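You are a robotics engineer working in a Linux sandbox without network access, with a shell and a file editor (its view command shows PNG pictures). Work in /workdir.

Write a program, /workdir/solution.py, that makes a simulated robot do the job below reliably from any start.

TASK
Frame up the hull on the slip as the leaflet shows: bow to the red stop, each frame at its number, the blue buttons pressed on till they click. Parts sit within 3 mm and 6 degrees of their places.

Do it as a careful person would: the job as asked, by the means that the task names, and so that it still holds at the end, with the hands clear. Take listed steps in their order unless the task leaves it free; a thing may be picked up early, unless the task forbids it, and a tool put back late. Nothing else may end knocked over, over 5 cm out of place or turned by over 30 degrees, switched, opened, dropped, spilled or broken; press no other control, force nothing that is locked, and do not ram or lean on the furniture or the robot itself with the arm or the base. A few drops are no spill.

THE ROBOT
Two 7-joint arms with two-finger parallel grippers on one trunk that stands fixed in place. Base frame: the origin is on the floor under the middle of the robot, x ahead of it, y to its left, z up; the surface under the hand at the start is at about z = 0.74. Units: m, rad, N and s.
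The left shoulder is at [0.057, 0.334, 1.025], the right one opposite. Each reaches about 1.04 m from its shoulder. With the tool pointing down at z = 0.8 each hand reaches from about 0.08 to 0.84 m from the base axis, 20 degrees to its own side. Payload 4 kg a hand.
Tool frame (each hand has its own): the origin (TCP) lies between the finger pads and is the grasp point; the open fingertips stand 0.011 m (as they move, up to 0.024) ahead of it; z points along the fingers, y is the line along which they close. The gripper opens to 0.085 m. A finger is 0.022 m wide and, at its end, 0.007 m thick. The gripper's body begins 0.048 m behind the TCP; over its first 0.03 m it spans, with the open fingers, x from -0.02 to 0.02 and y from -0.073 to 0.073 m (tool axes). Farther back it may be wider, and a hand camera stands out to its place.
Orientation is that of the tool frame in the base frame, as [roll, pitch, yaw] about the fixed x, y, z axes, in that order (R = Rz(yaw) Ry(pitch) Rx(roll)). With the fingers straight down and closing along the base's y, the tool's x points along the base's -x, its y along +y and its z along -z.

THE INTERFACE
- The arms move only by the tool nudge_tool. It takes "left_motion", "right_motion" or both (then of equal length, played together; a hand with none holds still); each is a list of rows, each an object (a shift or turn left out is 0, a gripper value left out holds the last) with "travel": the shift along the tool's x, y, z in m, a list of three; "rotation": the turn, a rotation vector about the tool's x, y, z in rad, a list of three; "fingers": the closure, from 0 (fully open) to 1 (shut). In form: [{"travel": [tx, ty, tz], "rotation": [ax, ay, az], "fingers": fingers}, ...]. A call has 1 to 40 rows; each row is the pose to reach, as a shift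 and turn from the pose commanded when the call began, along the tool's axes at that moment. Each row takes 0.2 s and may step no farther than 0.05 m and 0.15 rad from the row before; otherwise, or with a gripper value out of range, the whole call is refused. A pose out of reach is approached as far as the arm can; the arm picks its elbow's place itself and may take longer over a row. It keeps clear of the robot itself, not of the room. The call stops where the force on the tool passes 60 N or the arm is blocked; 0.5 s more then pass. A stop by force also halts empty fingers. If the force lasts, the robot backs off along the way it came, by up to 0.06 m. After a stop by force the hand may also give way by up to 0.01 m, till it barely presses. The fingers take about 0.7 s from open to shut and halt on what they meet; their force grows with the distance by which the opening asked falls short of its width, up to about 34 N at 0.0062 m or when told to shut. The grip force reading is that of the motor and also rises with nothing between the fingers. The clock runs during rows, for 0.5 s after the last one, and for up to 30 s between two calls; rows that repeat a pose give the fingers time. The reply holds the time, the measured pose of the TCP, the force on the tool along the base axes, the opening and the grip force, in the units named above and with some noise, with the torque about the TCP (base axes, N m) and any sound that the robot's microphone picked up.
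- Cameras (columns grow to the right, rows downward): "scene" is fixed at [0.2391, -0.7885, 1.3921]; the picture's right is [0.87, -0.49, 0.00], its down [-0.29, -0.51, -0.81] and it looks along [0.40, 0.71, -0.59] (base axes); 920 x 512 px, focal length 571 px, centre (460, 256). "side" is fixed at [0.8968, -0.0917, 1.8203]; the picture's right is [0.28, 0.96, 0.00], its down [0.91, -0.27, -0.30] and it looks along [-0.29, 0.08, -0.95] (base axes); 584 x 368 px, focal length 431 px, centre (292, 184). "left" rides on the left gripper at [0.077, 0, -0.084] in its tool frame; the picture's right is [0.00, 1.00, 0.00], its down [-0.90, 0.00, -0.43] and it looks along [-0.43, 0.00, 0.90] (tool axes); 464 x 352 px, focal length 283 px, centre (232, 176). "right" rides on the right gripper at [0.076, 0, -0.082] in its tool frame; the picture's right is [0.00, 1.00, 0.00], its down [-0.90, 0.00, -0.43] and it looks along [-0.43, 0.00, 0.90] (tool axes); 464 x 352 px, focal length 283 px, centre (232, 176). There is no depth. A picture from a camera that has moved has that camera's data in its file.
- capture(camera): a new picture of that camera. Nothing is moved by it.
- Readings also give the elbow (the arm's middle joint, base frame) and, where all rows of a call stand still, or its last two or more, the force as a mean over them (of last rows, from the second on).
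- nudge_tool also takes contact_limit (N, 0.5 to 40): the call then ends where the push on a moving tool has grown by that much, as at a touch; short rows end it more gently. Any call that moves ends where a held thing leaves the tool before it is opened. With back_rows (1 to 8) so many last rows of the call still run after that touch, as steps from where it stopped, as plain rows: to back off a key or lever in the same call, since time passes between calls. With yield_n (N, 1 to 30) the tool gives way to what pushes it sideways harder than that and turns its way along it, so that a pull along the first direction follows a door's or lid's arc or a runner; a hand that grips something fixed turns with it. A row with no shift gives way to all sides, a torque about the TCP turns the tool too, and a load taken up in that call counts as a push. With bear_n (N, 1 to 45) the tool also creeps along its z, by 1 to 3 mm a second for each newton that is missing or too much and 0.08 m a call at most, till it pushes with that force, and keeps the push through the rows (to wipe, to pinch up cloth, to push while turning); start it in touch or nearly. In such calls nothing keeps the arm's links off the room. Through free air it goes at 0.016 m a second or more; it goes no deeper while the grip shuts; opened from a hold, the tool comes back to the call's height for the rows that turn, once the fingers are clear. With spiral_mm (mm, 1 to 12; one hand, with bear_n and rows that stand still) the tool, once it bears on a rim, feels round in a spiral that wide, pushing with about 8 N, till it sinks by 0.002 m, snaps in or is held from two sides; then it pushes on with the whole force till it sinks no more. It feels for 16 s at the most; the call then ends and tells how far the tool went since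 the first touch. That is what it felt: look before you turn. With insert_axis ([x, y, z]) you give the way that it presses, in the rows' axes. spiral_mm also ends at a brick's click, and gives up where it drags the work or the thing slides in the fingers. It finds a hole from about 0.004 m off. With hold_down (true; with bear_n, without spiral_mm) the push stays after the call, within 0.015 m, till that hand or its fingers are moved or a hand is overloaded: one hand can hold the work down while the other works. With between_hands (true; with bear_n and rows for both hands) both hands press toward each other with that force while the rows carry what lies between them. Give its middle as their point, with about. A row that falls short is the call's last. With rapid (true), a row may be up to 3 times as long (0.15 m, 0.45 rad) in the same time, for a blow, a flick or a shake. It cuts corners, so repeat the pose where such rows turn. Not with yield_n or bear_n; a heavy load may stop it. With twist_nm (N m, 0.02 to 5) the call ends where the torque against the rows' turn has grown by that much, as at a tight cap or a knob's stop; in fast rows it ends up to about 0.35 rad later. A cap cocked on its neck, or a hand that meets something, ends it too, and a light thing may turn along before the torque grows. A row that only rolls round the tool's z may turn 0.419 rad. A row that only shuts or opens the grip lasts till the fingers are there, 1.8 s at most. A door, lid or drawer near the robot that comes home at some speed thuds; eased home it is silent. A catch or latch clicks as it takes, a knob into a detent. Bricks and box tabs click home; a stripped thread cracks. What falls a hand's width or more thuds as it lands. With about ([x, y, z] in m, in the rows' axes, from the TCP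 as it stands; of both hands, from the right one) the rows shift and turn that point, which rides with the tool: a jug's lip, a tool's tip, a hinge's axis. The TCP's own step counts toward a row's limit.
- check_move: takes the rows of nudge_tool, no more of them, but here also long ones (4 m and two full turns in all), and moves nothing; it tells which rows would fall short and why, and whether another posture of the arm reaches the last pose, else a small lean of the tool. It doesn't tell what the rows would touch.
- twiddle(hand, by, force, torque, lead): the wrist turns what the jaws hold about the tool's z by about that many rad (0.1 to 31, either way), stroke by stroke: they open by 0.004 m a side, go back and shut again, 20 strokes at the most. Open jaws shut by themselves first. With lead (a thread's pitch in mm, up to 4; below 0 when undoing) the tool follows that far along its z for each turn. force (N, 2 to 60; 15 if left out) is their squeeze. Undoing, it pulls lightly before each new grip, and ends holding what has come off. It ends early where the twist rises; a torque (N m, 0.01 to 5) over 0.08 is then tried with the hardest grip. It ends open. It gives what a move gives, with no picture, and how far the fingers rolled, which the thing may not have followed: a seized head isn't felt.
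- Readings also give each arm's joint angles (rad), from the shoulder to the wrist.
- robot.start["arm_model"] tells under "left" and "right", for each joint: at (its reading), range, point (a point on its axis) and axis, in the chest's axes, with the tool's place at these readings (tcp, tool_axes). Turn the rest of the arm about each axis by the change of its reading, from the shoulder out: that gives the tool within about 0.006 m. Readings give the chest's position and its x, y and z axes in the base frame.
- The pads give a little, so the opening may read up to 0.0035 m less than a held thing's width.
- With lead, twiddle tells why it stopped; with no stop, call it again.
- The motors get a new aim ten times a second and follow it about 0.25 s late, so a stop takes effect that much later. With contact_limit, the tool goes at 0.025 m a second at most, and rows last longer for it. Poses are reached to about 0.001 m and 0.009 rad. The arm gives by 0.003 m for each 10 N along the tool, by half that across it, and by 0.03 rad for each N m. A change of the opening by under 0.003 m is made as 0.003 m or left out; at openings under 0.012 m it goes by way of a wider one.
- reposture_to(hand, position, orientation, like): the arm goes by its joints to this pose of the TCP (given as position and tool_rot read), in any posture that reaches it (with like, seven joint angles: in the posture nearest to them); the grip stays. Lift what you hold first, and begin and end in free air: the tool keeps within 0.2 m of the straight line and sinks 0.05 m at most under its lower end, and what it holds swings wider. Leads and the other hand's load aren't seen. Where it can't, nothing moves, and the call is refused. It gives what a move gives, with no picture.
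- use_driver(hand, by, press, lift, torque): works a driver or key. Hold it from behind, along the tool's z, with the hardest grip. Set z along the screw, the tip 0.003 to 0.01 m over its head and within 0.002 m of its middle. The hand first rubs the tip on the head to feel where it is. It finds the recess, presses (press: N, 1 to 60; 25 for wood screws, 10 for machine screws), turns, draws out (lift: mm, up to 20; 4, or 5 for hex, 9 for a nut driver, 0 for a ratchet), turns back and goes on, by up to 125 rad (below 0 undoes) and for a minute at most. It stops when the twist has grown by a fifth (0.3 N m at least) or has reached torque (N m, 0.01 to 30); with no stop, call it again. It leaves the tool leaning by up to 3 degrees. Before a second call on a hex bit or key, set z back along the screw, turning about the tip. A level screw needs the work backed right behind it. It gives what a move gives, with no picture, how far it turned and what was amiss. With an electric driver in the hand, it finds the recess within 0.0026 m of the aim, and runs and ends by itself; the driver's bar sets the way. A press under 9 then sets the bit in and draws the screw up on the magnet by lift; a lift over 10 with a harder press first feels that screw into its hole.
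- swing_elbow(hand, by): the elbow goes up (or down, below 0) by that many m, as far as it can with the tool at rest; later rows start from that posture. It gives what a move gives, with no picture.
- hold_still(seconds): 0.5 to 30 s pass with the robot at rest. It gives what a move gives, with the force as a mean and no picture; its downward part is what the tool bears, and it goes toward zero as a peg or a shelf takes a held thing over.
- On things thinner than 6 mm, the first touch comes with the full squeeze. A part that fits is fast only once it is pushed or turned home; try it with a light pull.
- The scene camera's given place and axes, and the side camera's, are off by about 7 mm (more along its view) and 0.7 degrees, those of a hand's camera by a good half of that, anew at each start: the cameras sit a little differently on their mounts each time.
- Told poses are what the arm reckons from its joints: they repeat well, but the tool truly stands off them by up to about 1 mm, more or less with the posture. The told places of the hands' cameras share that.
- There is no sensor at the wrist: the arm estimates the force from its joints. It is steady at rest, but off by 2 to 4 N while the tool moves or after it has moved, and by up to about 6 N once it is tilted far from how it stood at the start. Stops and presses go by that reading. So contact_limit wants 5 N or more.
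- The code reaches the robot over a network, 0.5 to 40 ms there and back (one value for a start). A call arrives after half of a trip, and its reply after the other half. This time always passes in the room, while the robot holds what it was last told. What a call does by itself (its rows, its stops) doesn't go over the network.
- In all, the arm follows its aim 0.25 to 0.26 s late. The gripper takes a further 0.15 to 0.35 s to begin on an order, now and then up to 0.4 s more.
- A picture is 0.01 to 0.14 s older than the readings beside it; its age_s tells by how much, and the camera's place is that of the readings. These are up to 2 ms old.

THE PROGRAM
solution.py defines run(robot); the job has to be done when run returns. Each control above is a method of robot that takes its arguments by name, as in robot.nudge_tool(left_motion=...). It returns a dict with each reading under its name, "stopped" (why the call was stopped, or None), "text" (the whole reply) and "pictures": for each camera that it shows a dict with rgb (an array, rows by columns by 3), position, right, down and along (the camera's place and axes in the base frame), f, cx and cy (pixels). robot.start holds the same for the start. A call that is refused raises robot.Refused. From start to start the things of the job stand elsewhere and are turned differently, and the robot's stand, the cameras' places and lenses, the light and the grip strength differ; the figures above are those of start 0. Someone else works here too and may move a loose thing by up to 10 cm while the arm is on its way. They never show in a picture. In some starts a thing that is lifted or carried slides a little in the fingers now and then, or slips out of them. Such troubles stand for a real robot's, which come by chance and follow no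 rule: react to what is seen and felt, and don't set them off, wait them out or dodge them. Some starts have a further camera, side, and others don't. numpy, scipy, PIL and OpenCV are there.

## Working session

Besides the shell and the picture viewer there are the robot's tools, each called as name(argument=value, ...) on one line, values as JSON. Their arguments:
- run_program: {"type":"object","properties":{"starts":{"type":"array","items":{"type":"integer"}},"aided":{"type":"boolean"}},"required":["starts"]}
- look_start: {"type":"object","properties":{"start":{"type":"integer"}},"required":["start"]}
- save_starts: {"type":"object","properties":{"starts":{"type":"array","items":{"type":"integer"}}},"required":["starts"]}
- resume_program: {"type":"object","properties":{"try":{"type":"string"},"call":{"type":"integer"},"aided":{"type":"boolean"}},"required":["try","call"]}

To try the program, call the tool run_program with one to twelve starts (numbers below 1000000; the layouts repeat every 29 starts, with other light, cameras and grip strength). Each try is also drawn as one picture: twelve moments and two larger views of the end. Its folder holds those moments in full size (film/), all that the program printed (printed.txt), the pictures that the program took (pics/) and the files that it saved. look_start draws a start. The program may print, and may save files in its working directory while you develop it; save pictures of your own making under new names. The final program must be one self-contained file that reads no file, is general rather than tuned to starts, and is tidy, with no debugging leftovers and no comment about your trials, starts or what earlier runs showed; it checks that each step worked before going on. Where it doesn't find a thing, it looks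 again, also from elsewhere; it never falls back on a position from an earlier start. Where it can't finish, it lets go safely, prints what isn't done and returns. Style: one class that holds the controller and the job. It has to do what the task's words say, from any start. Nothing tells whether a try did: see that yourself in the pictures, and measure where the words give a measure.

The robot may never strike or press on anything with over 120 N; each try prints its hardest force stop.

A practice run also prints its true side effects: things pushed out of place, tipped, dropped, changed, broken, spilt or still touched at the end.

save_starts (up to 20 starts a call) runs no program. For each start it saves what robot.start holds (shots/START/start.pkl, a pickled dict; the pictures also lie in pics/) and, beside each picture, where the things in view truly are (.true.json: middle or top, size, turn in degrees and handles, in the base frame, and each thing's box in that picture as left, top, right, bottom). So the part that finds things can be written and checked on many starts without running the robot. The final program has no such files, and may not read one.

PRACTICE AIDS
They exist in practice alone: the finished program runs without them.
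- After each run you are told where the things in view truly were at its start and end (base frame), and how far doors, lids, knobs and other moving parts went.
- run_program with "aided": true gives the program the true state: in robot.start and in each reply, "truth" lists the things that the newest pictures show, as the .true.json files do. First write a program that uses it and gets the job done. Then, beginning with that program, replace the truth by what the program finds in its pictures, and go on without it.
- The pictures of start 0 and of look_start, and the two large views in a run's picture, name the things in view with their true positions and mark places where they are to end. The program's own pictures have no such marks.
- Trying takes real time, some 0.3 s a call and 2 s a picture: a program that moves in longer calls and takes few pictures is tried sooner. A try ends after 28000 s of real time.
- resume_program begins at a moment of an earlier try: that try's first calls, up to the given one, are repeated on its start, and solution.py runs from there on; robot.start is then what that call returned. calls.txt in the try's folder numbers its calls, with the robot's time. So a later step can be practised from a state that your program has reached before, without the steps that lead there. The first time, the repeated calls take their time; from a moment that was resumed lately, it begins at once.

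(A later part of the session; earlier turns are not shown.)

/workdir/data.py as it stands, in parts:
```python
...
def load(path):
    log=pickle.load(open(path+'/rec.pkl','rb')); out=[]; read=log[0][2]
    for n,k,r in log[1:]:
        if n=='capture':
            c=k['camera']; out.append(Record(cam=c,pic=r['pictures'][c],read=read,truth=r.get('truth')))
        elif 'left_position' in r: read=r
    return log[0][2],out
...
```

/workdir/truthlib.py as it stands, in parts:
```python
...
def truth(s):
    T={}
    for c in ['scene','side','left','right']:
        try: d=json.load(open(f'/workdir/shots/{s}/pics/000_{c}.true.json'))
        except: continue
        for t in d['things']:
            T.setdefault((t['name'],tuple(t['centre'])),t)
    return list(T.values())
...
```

```bash
cd /workdir && cut -c1-220 runs/009_start8/printed.txt | head -230
```

```text
[14] mat [[ 0.268 -0.416]
 [ 0.572  0.444]] [[ 0.264 -0.408]
 [ 0.568  0.444]]
[14] slip [0.73 0.33 0.25 0.36 0.26 0.32 0.71 0.42 0.58 0.18 0.44 0.42 0.35 0.71 0.24 0.12]
[41] calibration 0.7506401220790974 [0.487 0.015 0.767] [array([-4.059,  2.707, -5.631,  6.524,  4.064, -1.432]), array([ 0.387, -3.567,  5.186,  5.533,  0.188, -6.392])]
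[41] keel 0.57 0.53 0.47 0.28
[41]   found keel 0.57 [0.379 0.012 0.785] [ -0.2   0.  -90. ]
[41] aft deck 0.68 0.19 0.18 0.13
[41]   found aft deck 0.68 [ 0.373 -0.303  0.766] [ -0.8  -0.1 -89.9]
[41] fore deck 0.63 0.20 0.17
[41]   found fore deck 0.63 [ 0.503 -0.307  0.766] [ -0.8  -0.2 -90. ]
[41] frame 0.81 0.79 0.77 0.75 0.74 0.74 0.74 0.74 0.74 0.73 0.73 0.73 0.73 0.72 0.72 0.71 0.71 0.71 0.71 0.70 0.70 0.70 0.69 0.69
[41]   found frame 8 0.81 [ 0.55  -0.444  0.778] [   3.2    3.1 -179.8]
[41]   found frame 1 0.67 [ 0.488 -0.439  0.773] [  -0.4    4.  -179.8]
[41]   found frame 3 0.62 [0.353 0.278 0.773] [-0.3 -0.   0.2]
[41]   found frame 2 0.61 [0.476 0.321 0.774] [-0.6  0.2  0.1]
[41]   found frame 5 0.60 [0.476 0.279 0.773] [0.2 0.3 0. ]
[41]   found frame 6 0.57 [0.352 0.322 0.773] [1.8 0.2 0.1]
[41]   found frame 7 0.53 [ 0.308 -0.439  0.77 ] [   2.     4.2 -179.6]
[41]   found frame 4 0.42 [0.333 0.451 0.774] [   7.    -7.6 -179.2]
[41] stringer 0.53 0.38 0.38 0.38 0.38 0.35 0.33
[41]   found port stringer 0.53 [ 0.278 -0.042  0.756] [ 3.4  2.8 72. ]
[41]   found starboard stringer 0.38 [ 0.417 -0.418  0.755] [ 0.8 -0.   0.1]
[41] button 0.73 0.71 0.60 0.60 0.58 0.55 0.53 0.52 0.46 0.46 0.45 0.42 0.41 0.39 0.18
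[41]   found aft button 0.73 [ 0.286 -0.348  0.757] [-0.2  1.2 -8.1]
[41]   found fore button 0.53 [ 0.281 -0.414  0.757] [ 35.4 107.8 105.8]
[41] ===== keel left cost 0.0 99.0
[46] close look keel 0.58 [-0.6  0.1  0.1 -3.1 -0.3  0.1]
[49] close look keel 0.61 [-0.4 -0.2 -0.3  1.3  5.6 -0.7]
[51] pinched 0.0038 [-2.8, -0.4, 0.1] [-0.3 -0.2 -0.3  2.  -3.3  7.1]
[58] observe keel hull 0.74 part 0.60 0.67 slip [-0.7  0.2  0.1 -0.9  0.1 -0. ] part [ 0.2  0.2  0.4  6.7 -3.2  5.3] keel 
[62] aimed [ 0.   0.  13.8] [-7.6 -7.2  2.9]
[63] lowered [-0.3 -0.5  0.2] [-2.7, 0.8, 4.7]
[68] observe keel hull 0.74 part 0.66 0.66 slip [-0.1 -0.2  0.2 -2.1  0.3 -1.5] part [-0.2  0.2  0.2 -3.6  1.6  3.9] keel 
[68] seated keel 0.66 0.5 mm 0.3 deg
[69] ===== frame 1 right cost 0.3 168.5
[74] close look frame 1 0.62 [ 1.5  2.6  1.3 24.2 -9.3  0.1]
[77] close look frame 1 0.57 [-1.6 -0.1  0.7 -4.1 -2.7  5.5]
[80] pinched 0.0 [0.1, 0.7, 1.6] [-0.3  0.3  0.  -0.1 -1.7 -3.7]
frame 1: the fingers did not close on the frame 1
[83] ===== frame 1 right cost 1.1 190.8
[86] close look frame 1 0.57 [ 2.6  1.8 -0.  12.9  2.3  2. ]
[89] close look frame 1 0.57 [ -4.2  -1.8  -3.3 -15.    2.4 -16. ]
[93] pinched 0.0 [-1.5, -0.4, 1.0] [-0.1 -0.2 -0.3 -3.5 -5.3  5.7]
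frame 1: the fingers did not close on the frame 1
[96] ===== frame 2 left cost 0.3 210.4
[98] close look frame 2 0.61 [ 0.7  0.8  1.   8.5 -6.1  3.7]
[101] close look frame 2 0.32 [  0.8  -0.1  -0.6   1.6 -23.5  -4.9]
frame 2: the frame 2 is not where it was
[118] aft deck 0.75 0.34 0.33 0.22 0.13
[118]   found aft deck 0.75 [ 0.373 -0.303  0.766] [ -0.4   0.5 -90. ]
[118] fore deck 0.72 0.29 0.29 0.18 0.15
[118]   found fore deck 0.72 [ 0.503 -0.307  0.766] [  0.2   0.3 -90.1]
[118] frame 0.79 0.72 0.71 0.70 0.69 0.69 0.69 0.69 0.69 0.69 0.69 0.68 0.68 0.67 0.67 0.67 0.66 0.65 0.65 0.65 0.64 0.64 0.64 0.64
[118]   found frame 8 0.79 [ 0.528 -0.443  0.777] [   1.7    2.8 -179.9]
[118]   found frame 1 0.67 [ 0.406 -0.438  0.772] [  0.4  -3.1 179.6]
[118]   found frame 3 0.63 [0.352 0.279 0.773] [-0.2  0.2  0.3]
[118]   found frame 2 0.60 [0.476 0.322 0.773] [-0.4  0.4  0. ]
[118]   found frame 5 0.60 [0.476 0.28  0.772] [0.1 0.2 0. ]
[118]   found frame 7 0.58 [0.445 0.451 0.773] [ -0.9   9.8 178.5]
[118]   found frame 6 0.58 [0.352 0.323 0.773] [1.5 0.3 0.1]
[118]   found frame 4 0.56 [ 0.312 -0.438  0.773] [   0.8    3.4 -179.7]
[118] stringer 0.64 0.48 0.48 0.41 0.41 0.34 0.32
[118]   found port stringer 0.48 [ 0.277 -0.042  0.754] [ 2.2  1.2 71.6]
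[118]   found starboard stringer 0.48 [0.337 0.02  0.753] [ 3.1  2.9 90. ]
[118] button 0.72 0.64 0.57 0.57 0.56 0.49 0.49 0.49 0.48 0.45 0.40 0.39 0.32 0.19 0.19
[118]   found aft button 0.72 [ 0.286 -0.348  0.757] [-0.5  1.3 13.4]
[118]   found fore button 0.64 [ 0.281 -0.414  0.757] [-0.3  0.5  0.1]
[118] ===== frame 2 left cost 0.3 250.8
[122] close look frame 2 0.65 [  0.8  -0.4   1.    0.5 -13.8   1.9]
[125] close look frame 2 0.52 [  1.9   0.1   1.1   4.1 -16.4  -0.9]
[128] pinched 0.0038 [-0.2, 0.0, 1.5] [ 0.4  0.1  0.2 -2.7  2.3 -0.4]
[134] observe frame 2 hull 0.65 part 0.60 0.63 slip [ 0.3 -0.1  0.5 -0.3  0.8  1.2] part [ -3.   -0.5  -2.4 -11.2  27.9   2.1] keel [ 0.1  0.   0.4  3.2 -0.  -2. ]
[139] aimed [-0.3 -0.7 53.3] [0.7 2.4 4.5]
[140] lowered [0.2 0.1 0.1] [-1.1, -0.4, 4.2]
[145] observe frame 2 hull 0.64 part 0.55 0.64 slip [-0.1 -0.  -0.2  1.5  1.6  0.4] part [ -0.2  -0.4  -0.3 -13.4   4.7  -0.7] keel [-0.1  0.1  0.4 -0.1  0.1 -2. ]
[145] seated frame 2 0.61 0.5 mm 0.7 deg
[146] ===== frame 3 left cost 0.3 319.8
[149] close look frame 3 0.64 [  1.   -0.6   1.6  -2.8 -17.7  -0.8]
[152] close look frame 3 0.35 [-0.6  0.1 -1.5  9.7 14.8 -5.1]
frame 3: the frame 3 is not where it was
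[168] aft deck 0.75 0.30 0.21 0.15
[168]   found aft deck 0.75 [ 0.373 -0.303  0.766] [ -0.6   0.6 -90. ]
[168] fore deck 0.64 0.32 0.28 0.27 0.14
[168]   found fore deck 0.64 [ 0.503 -0.307  0.765] [  0.4  -0.2 -90.1]
[168] frame 0.74 0.73 0.73 0.73 0.72 0.70 0.68 0.68 0.67 0.67 0.65 0.65 0.64 0.64 0.64 0.64 0.63 0.63 0.63 0.63 0.63 0.63 0.62 0.62
[168]   found frame 8 0.74 [ 0.484 -0.443  0.777] [ 2.2 -0.   0.1]
[168]   found frame 3 0.64 [0.352 0.279 0.773] [  -0.2   -0.3 -179.8]
[168]   found frame 1 0.63 [ 0.562 -0.443  0.773] [ 2.1 -0.3  0.1]
[168]   found frame 5 0.61 [ 0.474 -0.419  0.773] [ 6.3  1.1 -0.1]
[168]   found frame 6 0.59 [ 0.398 -0.439  0.773] [ -0.8  -3.2 179.7]
[168]   found frame 7 0.54 [0.352 0.322 0.773] [-0.4 -0.3  0.1]
[168]   found frame 4 0.49 [0.476 0.28  0.772] [  -0.9    1.7 -179.9]
[168] stringer 0.47 0.44 0.34 0.28 0.28 0.27 0.27
[168]   found port stringer 0.47 [ 0.277 -0.042  0.755] [ 2.   1.2 71.6]
[168]   found starboard stringer 0.44 [0.337 0.02  0.753] [ 1.1  0.7 90. ]
[168] button 0.72 0.67 0.53 0.53 0.53 0.53 0.50 0.47 0.45 0.44 0.32 0.32 0.29 0.25
[168]   found aft button 0.72 [ 0.286 -0.348  0.756] [-0.4  1.4  8.9]
[168]   found fore button 0.67 [ 0.281 -0.414  0.756] [-0.3  0.7  0.5]
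[168] ===== frame 3 left cost 0.3 359.4
[172] close look frame 3 0.66 [-0.4  0.8  0.5  5.8  5.9 -4.7]
[175] close look frame 3 0.57 [-4.5 -0.4  4.  -1.9 37.1  9.1]
[178] pinched 0.0038 [-1.0, -0.7, -1.2] [-0.   0.   0.2  3.8 -3.2  7. ]
[184] observe frame 3 hull 0.66 part 0.52 0.59 slip [-0.1  0.3  0.1  2.1  2.   1. ] part [  4.8   0.2  -4.3   4.9 -43.7   0.3] keel [ 0.   0.1  0.4 -0.1  0.1 -1.8]
[187] aimed [-0.1 -0.3 54.1] [-0.9 -1.5  0.4]
[188] lowered [ 0.  -0.6  0.2] [-2.8, 1.1, 3.3]
[193] observe frame 3 hull 0.61 part 0.51 0.62 slip [ 0.1 -0.6  0.3 -0.4 -0.5 -1.7] part [-0.3  0.2 -0.  16.7  2.4  2.3] keel [ 0.   0.1  0.4 -1.   0.  -1.4]
[193] seated frame 3 0.58 0.8 mm 0.6 deg
[194] ===== frame 4 left cost 0.3 427.3
[196] close look frame 4 0.59 [-1.2  1.6 -0.3 18.5 24.7  1.6]
[199] close look frame 4 0.54 [ 0.   0.5  0.8  8.3 -2.1 -2.3]
[202] pinched 0.0038 [-0.6, 0.7, 1.2] [ 0.5 -0.1  0.4 -2.3  4.  -8.8]
[208] observe frame 4 hull 0.64 part 0.52 0.47 slip [-0.7  0.5 -0.4  2.4  0.9  1. ] part [  0.4   0.1   0.    3.5 -13.2   1.2] keel [ 0.3  0.1  0.6 -1.5 -0.2 -1.8]
[212] aimed [ 0.2  0.1 53.8] [-2.7  3.3  1.9]
[213] lowered [-0.3 -0.2  0.2] [-3.0, -0.7, 3.4]
[218] observe frame 4 hull 0.57 part 0.43 0.52 slip [ 0.3 -0.2  0.3  1.1 -2.6  0.2] part [-0.1 -0.1  0.   3.7 -2.9  1.6] keel [ 0.2  0.   0.6 -1.5  0.1 -1.6]
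[218] seated frame 4 0.48 0.8 mm 0.3 deg
frame 5: there is no way to bring the frame 5 to its place
frame 5: there is no way to bring the frame 5 to its place
[221] ===== frame 6 right cost 0.3 480.3
[224] close look frame 6 0.54 [ 1.5  2.5  2.8 17.1 -1.1 11.3]
[227] close look frame 6 0.52 [ -0.2   0.5   2.   -2.7 -33.8  -0.7]
[230] pinched 0.0 [-1.7, 0.3, -0.3] [ 0.4  0.3  0.5 -3.2  2.3 -7.5]
frame 6: the fingers did not close on the frame 6
[233] ===== frame 6 right cost 1.1 498.2
[236] close look frame 6 0.54 [ 1.2 -0.3 -1.2  3.9  4.2 -8.4]
[239] close look frame 6 0.52 [-2.3  0.3 -0.2 -5.5  1.5  3.9]
[243] pinched 0.0 [-0.8, 0.6, 0.7] [-0.2 -0.6  0.2  3.5  2.2 -7.6]
frame 6: the fingers did not close on the frame 6
[246] ===== frame 7 left cost 0.3 518.0
[248] close look frame 7 0.69 [  2.5  -0.5   3.3   0.7 -28.    3.3]
[251] close look frame 7 0.51 [  3.    0.3   1.8   2.6 -12.6   4.6]
[255] pinched 0.0038 [-0.8, 1.4, -0.6] [ 0.6 -0.2  0.5  0.7 -4.4 -2.2]
[262] observe frame 7 hull 0.55 part 0.56 0.57 slip [-0.3 -0.   0.   2.8  4.4 -1.6] part [ -6.   -0.6  -5.1 -12.7  52.2  -0.8] keel [ 0.2 -0.   0.6 -4.8  0.1 -0.6]
[264] aimed [-0.1  0.5 54.2] [-3.8 -2.  -1.7]
[265] lowered [ 0.5 -0.4 -0.1] [-1.9, 1.0, 4.4]
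[270] observe frame 7 hull 0.55 part 0.48 0.52 slip [0.  0.  0.1 0.3 1.1 0.1] part [ -0.4  -0.1  -0.1 -15.3   3.6   3.8] keel [ 0.2  0.1  0.7 -4.4  0.1 -0.4]
[270] seated frame 7 0.51 0.6 mm 0.9 deg
frame 8: there is no way to bring the frame 8 to its place
frame 8: there is no way to bring the frame 8 to its place
[272] ===== port stringer left cost 0.0 571.4
[274] close look port stringer 0.74 [-0.1 -0.4  0.6  4.5 -3.4  3.1]
[277] close look port stringer 0.70 [ 0.   0.3 -0.   3.   0.1 -1.7]
[279] pinched 0.0038 [-1.4, 1.2, 0.0] [ 0.5  0.2 -1.  -3.1  0.5  4.1]
[285] observe port stringer hull 0.60 part 0.71 0.56 slip [-0.  -0.1 -0.6 -5.5 -1.4  1.1] part [ 1.3  0.1  0.6 10.9 -1.5  3.2] keel [ 0.2 -0.   0.6 -1.2 -0.4 -0.4]
[291] aimed [ 0.3  0.5 19.8] [4.1 2.2 7.3]
[292] lowered [ 0.7 -0.5  0.3] [-0.2, -0.3, 4.0]
[297] observe port stringer hull 0.54 part 0.72 0.64 slip [  0.2   0.1  -0.7 -34.8   1.1  -5.6] part [  0.3  -1.9  -1.4 -93.3   1.    6.8] keel [  0.   -0.4   0.9 -12.2  -0.6   4.6]
[297] seated port stringer 0.67 2.1 mm 5.7 deg
port stringer: there is no way to bring the port stringer to its place
[299] ===== starboard stringer left cost 0.0 621.6
[301] close look starboard stringer 0.79 [ 1.3 -0.9 -0.2  0.3 -5.7  3.1]
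[304] close look starboard stringer 0.70 [  0.    0.1  -1.7  14.2 -10.9  -2.6]
[307] pinched 0.0038 [1.2, -0.3, 1.5] [ 0.4 -0.5 -0.4 -5.6  0.4 -2.6]
[313] observe starboard stringer hull 0.55 part 0.69 0.55 slip [ 0.  -0.1 -0.3 -9.2 -6.1 -0. ] part [-0.6  0.1  4.1  7.2 19.8  1.9] keel [ 0.2  0.3  1.   4.2 -0.4  5.6]
[315] aimed [-0.4  0.2 19.5] [2.4 0.4 2.5]
[316] lowered [-0.8 -0.5  0.4] [-3.1, -0.8, 4.9]
[321] observe starboard stringer hull 0.53 part 0.67 0.61 slip [-0.2 -0.7  0.8 30.   1.6  9.4] part [  0.1  -1.   -1.3 -19.    3.4 -10.4] keel [ 0.4  0.8  0.9 15.6 -0.3 -2.4]
[321] seated starboard stringer 0.64 0.2 mm 1.1 deg
[323] ===== aft deck right cost 0.0 665.5
[328] close look aft deck 0.78 [-0.5  0.4  0.7 32.9  3.4 -1.3]
[331] close look aft deck 0.79 [  0.1  -0.2  -0.4 -21.7  -6.3   2.1]
[336] pinched 0.0282 [-2.4, -0.3, -1.0] [-0.7 -0.6  0.1  1.4  1.9 -0.1]
[345] observe aft deck hull 0.49 part 0.70 0.67 slip [ 1.5  1.   1.1  4.1 -5.5 -6.4] part [ 0.4  0.  -0.3 -1.1 -1.3  1.7] keel [ 0.   0.7  0.7 15.8 -0.  -0.1]
[347] aimed [-0.1 -0.5 17.1] [0.2 1.1 2.3]
[348] lowered [0.3 0.3 0.2] [-1.9, -0.9, 2.0]
[353] observe aft deck hull 0.51 part 0.80 0.69 slip [-0.2  0.4 -0.2  5.4  4.4  0.2] part [ -0.2  -0.2  -0.2 -12.6   0.3  -1.6] keel [ 0.   0.5  0.5 13.7  0.2  2.8]
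[353] seated aft deck 0.74 1.3 mm 0.3 deg
[356] ===== fore deck right cost 0.0 722.6
[358] close look fore deck 0.70 [ 0.1  0.1  0.2 -0.8 -0.2  1.8]
[361] close look fore deck 0.74 [ 0.1 -0.3 -0.2 -6.1 -0.6  0.1]
[366] pinched 0.0282 [-0.9, 2.2, 0.9] [-0.   0.3  0.4  2.8 -3.8  2.8]
[374] observe fore deck hull 0.56 part 0.72 0.69 slip [-0.  -0.2 -0.1 -0.1  3.3 -1.1] part [-0.1 -0.  -0.   3.1 -0.1  2.7] keel [0.4 0.4 0.5 8.4 0.1 2.7]
[377] aimed [ 0.2  0.  16.7] [ 1.1 -2.7  2.1]
[378] lowered [0.4 0.5 0.6] [-1.2, -0.4, 4.5]
[383] observe fore deck hull 0.60 part 0.82 0.70 slip [-0.1 -0.1  0.4  0.  -0.9  2. ] part [ 0.1  0.1 -0.4 -1.  -1.  -2.3] keel [ 0.2  0.5  0.5 11.7 -0.2  1.5]
[383] seated fore deck 0.75 1.0 mm 0.5 deg
[386] ===== aft button right cost 0.8 777.8
[388] close look aft button 0.79 [ -0.2   0.2  -1.1   5.   -3.1 119.7]
[391] close look aft button 0.71 [  0.3  -0.1   0.1 -10.1 -10.2 172.8]
[394] pinched 0.0166 [-1.7, -0.5, 0.8] [ 0.6 -0.2  0.   3.4 -4.4  1.7]
[400] observe aft button hull 0.63 part 0.40 0.33 slip [ 0.9  0.2 -0.1  1.7 -3.1 -2.2] part [  0.3  -0.3   0.6 -19.2 -36.5   0. ] keel [-0.1  0.5  0.4 17.5 -0.3  0.2]
[405] aimed [-0.5  0.1 12.9] [6.5 1.5 2.4]
[406] lowered [1.1 0.7 1.7] [-1.0, -1.3, 4.8]
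[408] observe aft button hull 0.58 part 0.46 0.27 slip [ -0.4   0.4  -0.  -10.8  -0.2   0.6] part [ 0.1 -0.1 -0.  -4.9 -5.   0. ] keel [-0.2  0.5  0.3 15.  -0.3  0.7]
[411] observe aft button hull 0.60 part 0.35 0.32 slip [  0.7   0.2   0.1 -17.6  -0.   -0.5] part [ 0.1 -0.1  0.1 -0.2  0.3 -0. ] keel [ 0.1  0.4  0.3 14.  -0.4  0.7]
[415] aimed [-0.5  0.4 13.7] [ 6.8 -0.1 -5.5]
[416] lowered [ 0.5 -0.2  1.9] [-2.3, -2.0, 6.9]
[418] observe aft button hull 0.58 part 0.45 0.24 slip [  0.   -0.3   0.2 -14.7  -1.2  -0.2] part [0.1 0.  0.1 5.2 4.3 0. ] keel [-0.   0.3  0.3 18.5 -0.5  1.5]
[421] observe aft button hull 0.56 part 0.24 0.14 slip [ 1.2  1.3  2.  23.6 -4.   6.2] part [ 1.9 -0.5  1.2 53.2 27.2  0.6] keel [ 0.2  0.3  0.2 16.4 -0.6  1. ]
[426] aimed [-0.4  0.3 13.4] [3.9 3.9 3.7]
[427] lowered [ 0.9 -0.3  2.1] [-1.0, -1.3, 5.5]
[429] observe aft button hull 0.61 part 0.41 0.20 slip [-0.6 -1.5 -2.2  3.4  5.5 -6.3] part [-2.5  0.7 -1.7 -9.6 20.1 -0. ] keel [ 0.4  0.3  0.2 14.5 -0.5  1.2]
[432] observe aft button hull 0.63 part 0.34 0.22 slip [-0.  -0.   0.2 15.   1.   0.5] part [  0.1   0.5  -0.1  24.6 -13.1  -0. ] keel [-0.1  0.2  0.2 14.5 -0.5  0.9]
[436] aimed [-0.3 -0.4 13.9] [ 2.1 -2.2  1.3]
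[437] lowered [ 0.4 -0.3  1.4] [-0.9, -1.6, 4.7]
[442] observe aft button hull 0.65 part 0.56 0.40 slip [0.  0.1 0.1 2.7 0.3 0.3] part [ 0.3 -0.3  0.7 12.  24.6  0.3] keel [-0.3  0.2  0.2 17.2 -0.6  1.3]
[442] seated aft button 0.48 2.3 mm 1.0 deg
[443] ===== fore button right cost 0.8 855.3
[445] close look fore button 0.77 [  0.1   0.8  -1.2  10.7  -9.6 112.6]
[448] close look fore button 0.73 [ 0.4 -0.4  1.3 20.6  4.8 -1. ]
[452] pinched 0.0163 [0.0, -2.5, -0.2] [-0.2 -0.3  0.3 -4.1  0.2  4.3]
[458] observe fore button hull 0.66 part 0.33 0.33 slip [-1.3 -0.6 -0.8 -0.1  1.7  1.8] part [ -0.5   1.3  -0.4  47.7 -12.8  -0.1] keel [ 0.2  0.2  0.3  3.8 -0.5 -3.3]
[460] aimed [-0.3  0.1 13.1] [ 3.2 -0.4 -4.2]
[461] lowered [0.7 0.3 1.6] [-1.2, -0.8, 6.5]
[463] observe fore button hull 0.61 part 0.46 0.49 slip [-0.1  0.9  1.9 -5.2  3.8 -0.3] part [  0.7  -1.    0.6 -36.6  -3.8   0.3] keel [ 0.2  0.2  0.3  3.6 -0.6 -3.5]
[466] observe fore button hull 0.66 part 0.44 0.26 slip [-0.2 -1.3 -1.4 19.8 -1.6  1.2] part [-0.7  1.2 -0.9 17.6 -7.6  0.1] keel [ 0.2  0.4  0.4 11.3 -0.6 -2.3]
[470] aimed [ 0.2 -0.5 12.8] [-4.6 -1.5 -2.1]
[471] lowered [0.8 0.5 1.1] [-0.9, -1.4, 7.5]
[476] observe fore button hull 0.68 part 0.62 0.35 slip [  0.5   0.7  -0.3 -14.2  -1.4  -1.6] part [-1.1 -0.6  0.7  4.2 11.4  2.5] keel [ 0.4  0.5  0.4  9.1 -0.5 -2. ]
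[476] seated fore button 0.49 2.4 mm 0.4 deg
not done: ['frame 1', 'frame 5', 'frame 6', 'frame 8', 'port stringer']
cpu 74 calls 478 left ['frame 1', 'frame 5', 'frame 6', 'frame 8', 'port stringer']
                                                                                                                                                                                                                            
```

View /workdir/runs/009_start8/film.png

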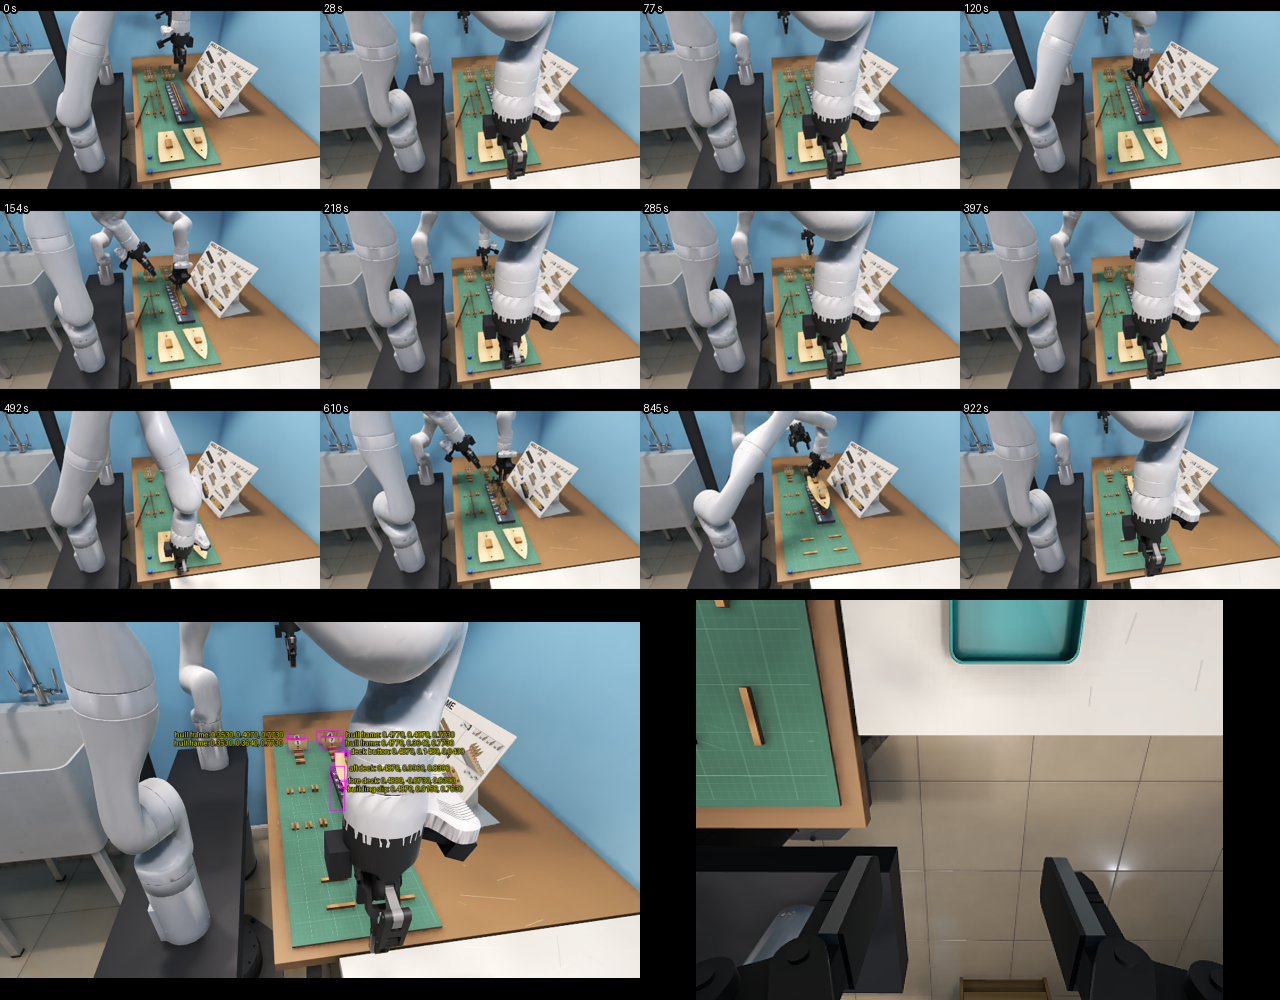

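```bash
cd /workdir && ls runs/009_start8/pics | head -60; cat sheet.py; python - <<'E'
import pickle
log=pickle.load(open('runs/009_start8/rec.pkl','rb'))
for i in (393,394,405,406,407,426,427,437,438):
    print(i,log[i][0],log[i][2].get('text','')[:900].replace('\n',' | ') if i in (406,437) else list(log[i][2].keys()) if i==393 else '')
for i,l in enumerate(log):
    t=l[2].get('text','')
    if 'click' in t or 'sound' in t: print(i,l[0],t)
E
```

```text
000_left.json
000_left.png
000_right.json
000_right.png
000_scene.json
000_scene.png
000_side.json
000_side.png
006_left.json
006_left.png
010_left.json
010_left.png
016_right.json
016_right.png
019_right.json
019_right.png
025_left.json
025_left.png
030_left.json
030_left.png
036_left.json
036_left.png
043_right.json
043_right.png
048_right.json
048_right.png
054_right.json
054_right.png
061_left.json
061_left.png
064_left.json
064_left.png
074_left.json
074_left.png
075_right.json
075_right.png
086_left.json
086_left.png
087_right.json
087_right.png
094_right.json
094_right.png
097_right.json
097_right.png
108_right.json
108_right.png
111_right.json
111_right.png
121_left.json
121_left.png
125_left.json
125_left.png
131_left.json
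131_left.png
135_left.json
135_left.png
141_right.json
141_right.png
144_right.json
144_right.png
import cv2,numpy as np,sys
def sheet(ims,name='tmp/a.png',cols=2,scale=1.0):
    ims=[cv2.imread(i) if isinstance(i,str) else i for i in ims]
    ims=[cv2.resize(i,None,fx=scale,fy=scale,interpolation=cv2.INTER_CUBIC if scale>1 else cv2.INTER_AREA) for i in ims]
    h=max(i.shape[0] for i in ims); w=max(i.shape[1] for i in ims)
    ims=[cv2.copyMakeBorder(i,0,h-i.shape[0],0,w-i.shape[1],cv2.BORDER_CONSTANT) for i in ims]
    while len(ims)%cols: ims.append(np.zeros_like(ims[0]))
    cv2.imwrite(name,np.vstack([np.hstack(ims[i:i+cols]) for i in range(0,len(ims),cols)]))
if __name__=='__main__':
    sheet(sys.argv[3:],cols=int(sys.argv[1]),scale=float(sys.argv[2]))
393 nudge_tool ['stopped', 'text', 'clock', 'left_position', 'left_tool_rot', 'left_contact_force', 'left_wrist_torque', 'left_finger_gap', 'left_grip_force', 'left_joint angles', 'left_elbow', 'right_position', 'right_tool_rot', 'right_contact_force', 'right_wrist_torque', 'right_finger_gap', 'right_grip_force', 'right_joint angles', 'right_elbow', "right joints allow a turn about the tool's z of", 'chest position', 'chest axes', 'pictures']
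394 nudge_tool 
405 nudge_tool 
406 nudge_tool clock: 817.6 | left_position: [0.4345, 0.244, 0.9826] | left_tool_rot: [-3.138, 0.516, 2.091] | left_contact_force: [-1.2, 0.2, -0.1] | left_wrist_torque: [0.03, -0.08, -0.05] | left_finger_gap: 0.0848 | left_grip_force: 0.1 | left_joint angles: [-0.209, 0.127, -0.054, 2.094, -0.661, 0.841, -1.503] | left_elbow: [0.1111, 0.3461, 1.4421] | right_position: [0.4903, 0.1445, 0.8633] | right_tool_rot: [-3.136, 0.246, -1.044] | right_contact_force: [-1.0, -1.3, 4.8] | right_wrist_torque: [-0.03, -0.13, -0.06] | right_finger_gap: 0.0163 | right_grip_force: 37.9 | right_joint angles: [0.719, 0.904, 0.005, 1.065, -0.272, 1.134, -1.649] | right_elbow: [0.3121, -0.116, 1.2851] | right joints allow a turn about the tool's z of: [1.571, -5.411] | chest position: [0.0, 0.0, 1.0249] | chest axes: [[1.0, 0.0, 0.0001], [0.0, 1.0, 0.0], [-0.0001, 0.0, 1.0]]
407 capture 
426 nudge_tool 
427 nudge_tool 
437 nudge_tool clock: 842.9 | left_position: [0.4345, 0.244, 0.9826] | left_tool_rot: [-3.138, 0.516, 2.091] | left_contact_force: [0.2, -0.4, -1.2] | left_wrist_torque: [0.02, 0.06, -0.11] | left_finger_gap: 0.0848 | left_grip_force: 0.1 | left_joint angles: [-0.209, 0.127, -0.054, 2.094, -0.661, 0.841, -1.503] | left_elbow: [0.1111, 0.3461, 1.4421] | right_position: [0.4897, 0.145, 0.8635] | right_tool_rot: [3.103, 0.183, -1.058] | right_contact_force: [-0.9, -1.6, 4.7] | right_wrist_torque: [0.02, -0.29, 0.19] | right_finger_gap: 0.0163 | right_grip_force: 37.8 | right_joint angles: [0.763, 0.941, 0.047, 0.97, -0.237, 1.237, -1.71] | right_elbow: [0.3099, -0.099, 1.2721] | right joints allow a turn about the tool's z of: [1.571, -5.236] | chest position: [0.0, -0.0001, 1.0249] | chest axes: [[1.0, 0.0, 0.0001], [0.0, 1.0, 0.0001], [-0.0001, -0.0001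, 1.0]]
438 nudge_tool 
```

```bash
cd /workdir && P=runs/009_start8/pics; python sheet.py 3 1.1 $P/006_left.png $P/010_left.png $P/016_right.png $P/019_right.png $P/025_left.png $P/030_left.png $P/036_left.png $P/121_left.png $P/125_left.png; ls $P | grep png | tail -32 | tr '\n' ' '; grep -n -i -E "click|sound" runs/009_start8/calls.txt | head; tail -30 runs/009_start8/calls.txt | cut -c1-200
```

```text
418_right.png 419_left.png 428_right.png 429_left.png 434_right.png 437_right.png 446_right.png 447_left.png 454_right.png 455_left.png 457_right.png 458_left.png 464_right.png 465_left.png 467_right.png 468_left.png 475_right.png 476_left.png 478_right.png 479_left.png 489_right.png 490_left.png 493_right.png 496_right.png 505_right.png 506_left.png 511_right.png 512_left.png 514_right.png 515_left.png 524_right.png 525_left.png 449 868.6 s nudge_tool
450 869.5 s nudge_tool
451 871.2 s nudge_tool
452 872.7 s nudge_tool
453 874.2 s nudge_tool
454 877.5 s reposture_to
455 879.0 s nudge_tool
456 888.6 s reposture_to
457 888.6 s capture
458 888.6 s capture
459 890.0 s nudge_tool
460 890.9 s nudge_tool
461 893.2 s nudge_tool
462 893.2 s capture
463 893.3 s capture
464 894.7 s nudge_tool
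465 894.7 s capture
466 894.7 s capture
467 896.1 s nudge_tool
468 897.0 s nudge_tool
469 897.9 s nudge_tool
470 898.8 s nudge_tool
471 901.1 s nudge_tool
472 902.8 s nudge_tool
473 904.5 s nudge_tool
474 906.0 s nudge_tool
475 906.0 s capture
476 906.1 s capture
477 916.0 s reposture_to
478 922.3 s reposture_to
```

View /workdir/tmp/a.png

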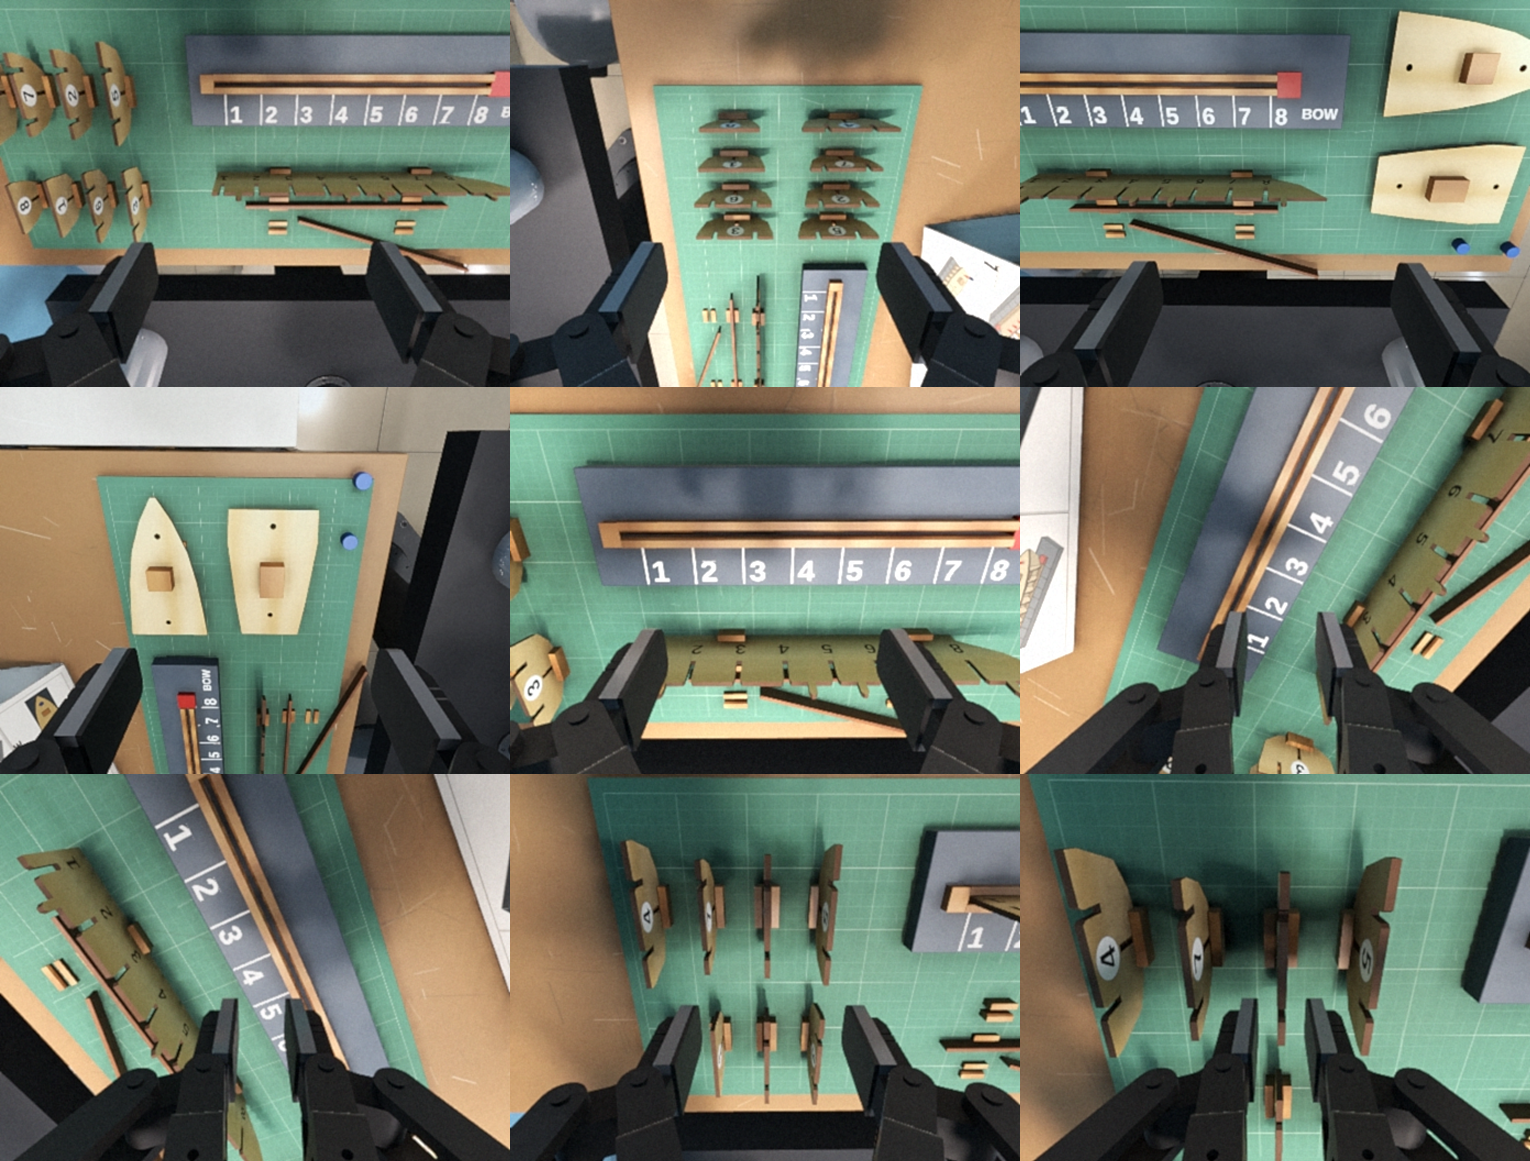

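```bash
cd /workdir && ls runs/009_start8/ && python - <<'E'
from truthlib import *
import numpy as np
for s in range(29):
    t=truth(s)
    print(s,' '.join(f"{x['name'][:6]}:{np.round(x['centre'],3).tolist()}/{x.get('yaw')}/{x.get('tilt')}" for x in t if ('button' in x['name']) or (x.get('tilt') and abs(x['tilt'])>0.5)))
E
cat truthlib.py
```

```text
calls.txt
film
film.png
pics
printed.txt
rec.pkl
solution.py
0 fore d:[0.73, -0.335, 0.759]/19.0/10 deck b:[0.407, -0.325, 0.748]/89.0/87 deck b:[0.435, -0.393, 0.755]/98.0/0
1 deck b:[0.271, -0.268, 0.755]/122.0/0 deck b:[0.335, -0.33, 0.747]/68.0/0
2 fore d:[0.692, -0.221, 0.764]/177.0/10 deck b:[0.441, -0.271, 0.755]/105.0/0 deck b:[0.411, -0.373, 0.747]/-23.0/0
3 fore d:[0.543, -0.336, 0.764]/-174.0/10 deck b:[0.254, -0.315, 0.747]/66.0/0 deck b:[0.289, -0.33, 0.755]/-90.0/0
4 fore d:[0.703, -0.36, 0.763]/-170.0/8 deck b:[0.404, -0.193, 0.747]/105.0/0 deck b:[0.443, -0.214, 0.755]/131.0/0
5 fore d:[0.705, -0.219, 0.761]/-57.0/13 deck b:[0.406, -0.228, 0.748]/94.0/87 deck b:[0.406, -0.267, 0.748]/81.0/87
6 fore d:[0.536, -0.366, 0.765]/120.0/11 deck b:[0.273, -0.305, 0.755]/85.0/0 deck b:[0.33, -0.474, 0.748]/-178.0/90
7 fore d:[0.66, -0.27, 0.762]/6.0/7 deck b:[0.344, -0.176, 0.748]/-81.0/90 deck b:[0.369, -0.311, 0.755]/16.0/0
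8 deck b:[0.286, -0.348, 0.755]/-16.0/0 deck b:[0.281, -0.414, 0.755]/-41.0/0
9 string:[0.333, 0.312, 0.742]/101.0/90 deck b:[0.357, -0.188, 0.748]/92.0/87 deck b:[0.356, -0.316, 0.747]/-4.0/0
10 fore d:[0.671, -0.318, 0.763]/69.0/6 deck b:[0.425, -0.184, 0.755]/140.0/0 deck b:[0.424, -0.336, 0.755]/127.0/0
11 fore d:[0.599, -0.328, 0.763]/176.0/9 deck b:[0.322, -0.213, 0.755]/-85.0/0 deck b:[0.318, -0.274, 0.755]/-33.0/0
12 fore d:[0.631, -0.4, 0.758]/34.0/9 deck b:[0.32, -0.363, 0.755]/-57.0/0 deck b:[0.327, -0.433, 0.755]/-74.0/0
13 fore d:[0.66, -0.368, 0.759]/63.0/14 deck b:[0.354, -0.237, 0.747]/79.0/0 deck b:[0.369, -0.35, 0.755]/47.0/0
14 fore d:[0.653, -0.312, 0.761]/153.0/8 deck b:[0.384, -0.179, 0.755]/-128.0/0 deck b:[0.344, -0.301, 0.748]/-83.0/90
15 fore d:[0.698, -0.351, 0.763]/-176.0/9 deck b:[0.399, -0.169, 0.748]/118.0/87 deck b:[0.405, -0.298, 0.747]/-172.0/0
16 deck b:[0.387, -0.285, 0.755]/-12.0/0 deck b:[0.496, -0.312, 0.755]/1.0/0
17 deck b:[0.335, -0.252, 0.755]/-150.0/0 deck b:[0.307, -0.355, 0.748]/-82.0/87
18 fore d:[0.604, -0.43, 0.761]/-50.0/12 deck b:[0.297, -0.45, 0.748]/85.0/90 deck b:[0.3, -0.476, 0.748]/-94.0/90
19 aft de:[0.468, -0.239, 0.763]/0.0/6 fore d:[0.695, -0.315, 0.763]/101.0/12 deck b:[0.422, -0.358, 0.755]/-22.0/0 deck b:[0.509, -0.414, 0.755]/-146.0/0
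20 fore d:[0.653, -0.261, 0.762]/-99.0/11 deck b:[0.418, -0.148, 0.755]/27.0/0 deck b:[0.379, -0.227, 0.755]/84.0/0
21 fore d:[0.671, -0.333, 0.761]/-108.0/6 deck b:[0.403, -0.255, 0.748]/-48.0/90 deck b:[0.412, -0.374, 0.747]/-117.0/0
22 fore d:[0.584, -0.264, 0.763]/-88.0/6 deck b:[0.328, -0.128, 0.755]/134.0/0 deck b:[0.307, -0.281, 0.747]/-109.0/0
23 aft de:[0.513, -0.295, 0.765]/-106.0/6 fore d:[0.724, -0.258, 0.759]/53.0/12 deck b:[0.402, -0.224, 0.748]/-98.0/87 deck b:[0.405, -0.361, 0.747]/141.0/0
24 deck b:[0.34, -0.167, 0.755]/-128.0/0 deck b:[0.324, -0.308, 0.755]/127.0/0
25 fore d:[0.661, -0.232, 0.759]/61.0/13 deck b:[0.389, -0.18, 0.755]/-90.0/0 deck b:[0.446, -0.308, 0.755]/154.0/0
26 fore d:[0.502, -0.435, 0.761]/-91.0/6 deck b:[0.257, -0.334, 0.748]/-86.0/87 deck b:[0.269, -0.463, 0.755]/141.0/0
27 fore d:[0.636, -0.326, 0.763]/-170.0/8 deck b:[0.357, -0.179, 0.748]/-93.0/87 deck b:[0.375, -0.316, 0.755]/-160.0/0
28 fore d:[0.73, -0.289, 0.757]/-66.0/10 deck b:[0.406, -0.175, 0.747]/-4.0/0 deck b:[0.445, -0.22, 0.755]/-27.0/0
import json,pickle
def truth(s):
    T={}
    for c in ['scene','side','left','right']:
        try: d=json.load(open(f'/workdir/shots/{s}/pics/000_{c}.true.json'))
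        except: continue
        for t in d['things']:
            T.setdefault((t['name'],tuple(t['centre'])),t)
    return list(T.values())
def start(s): return pickle.load(open(f'/workdir/shots/{s}/start.pkl','rb'))
```

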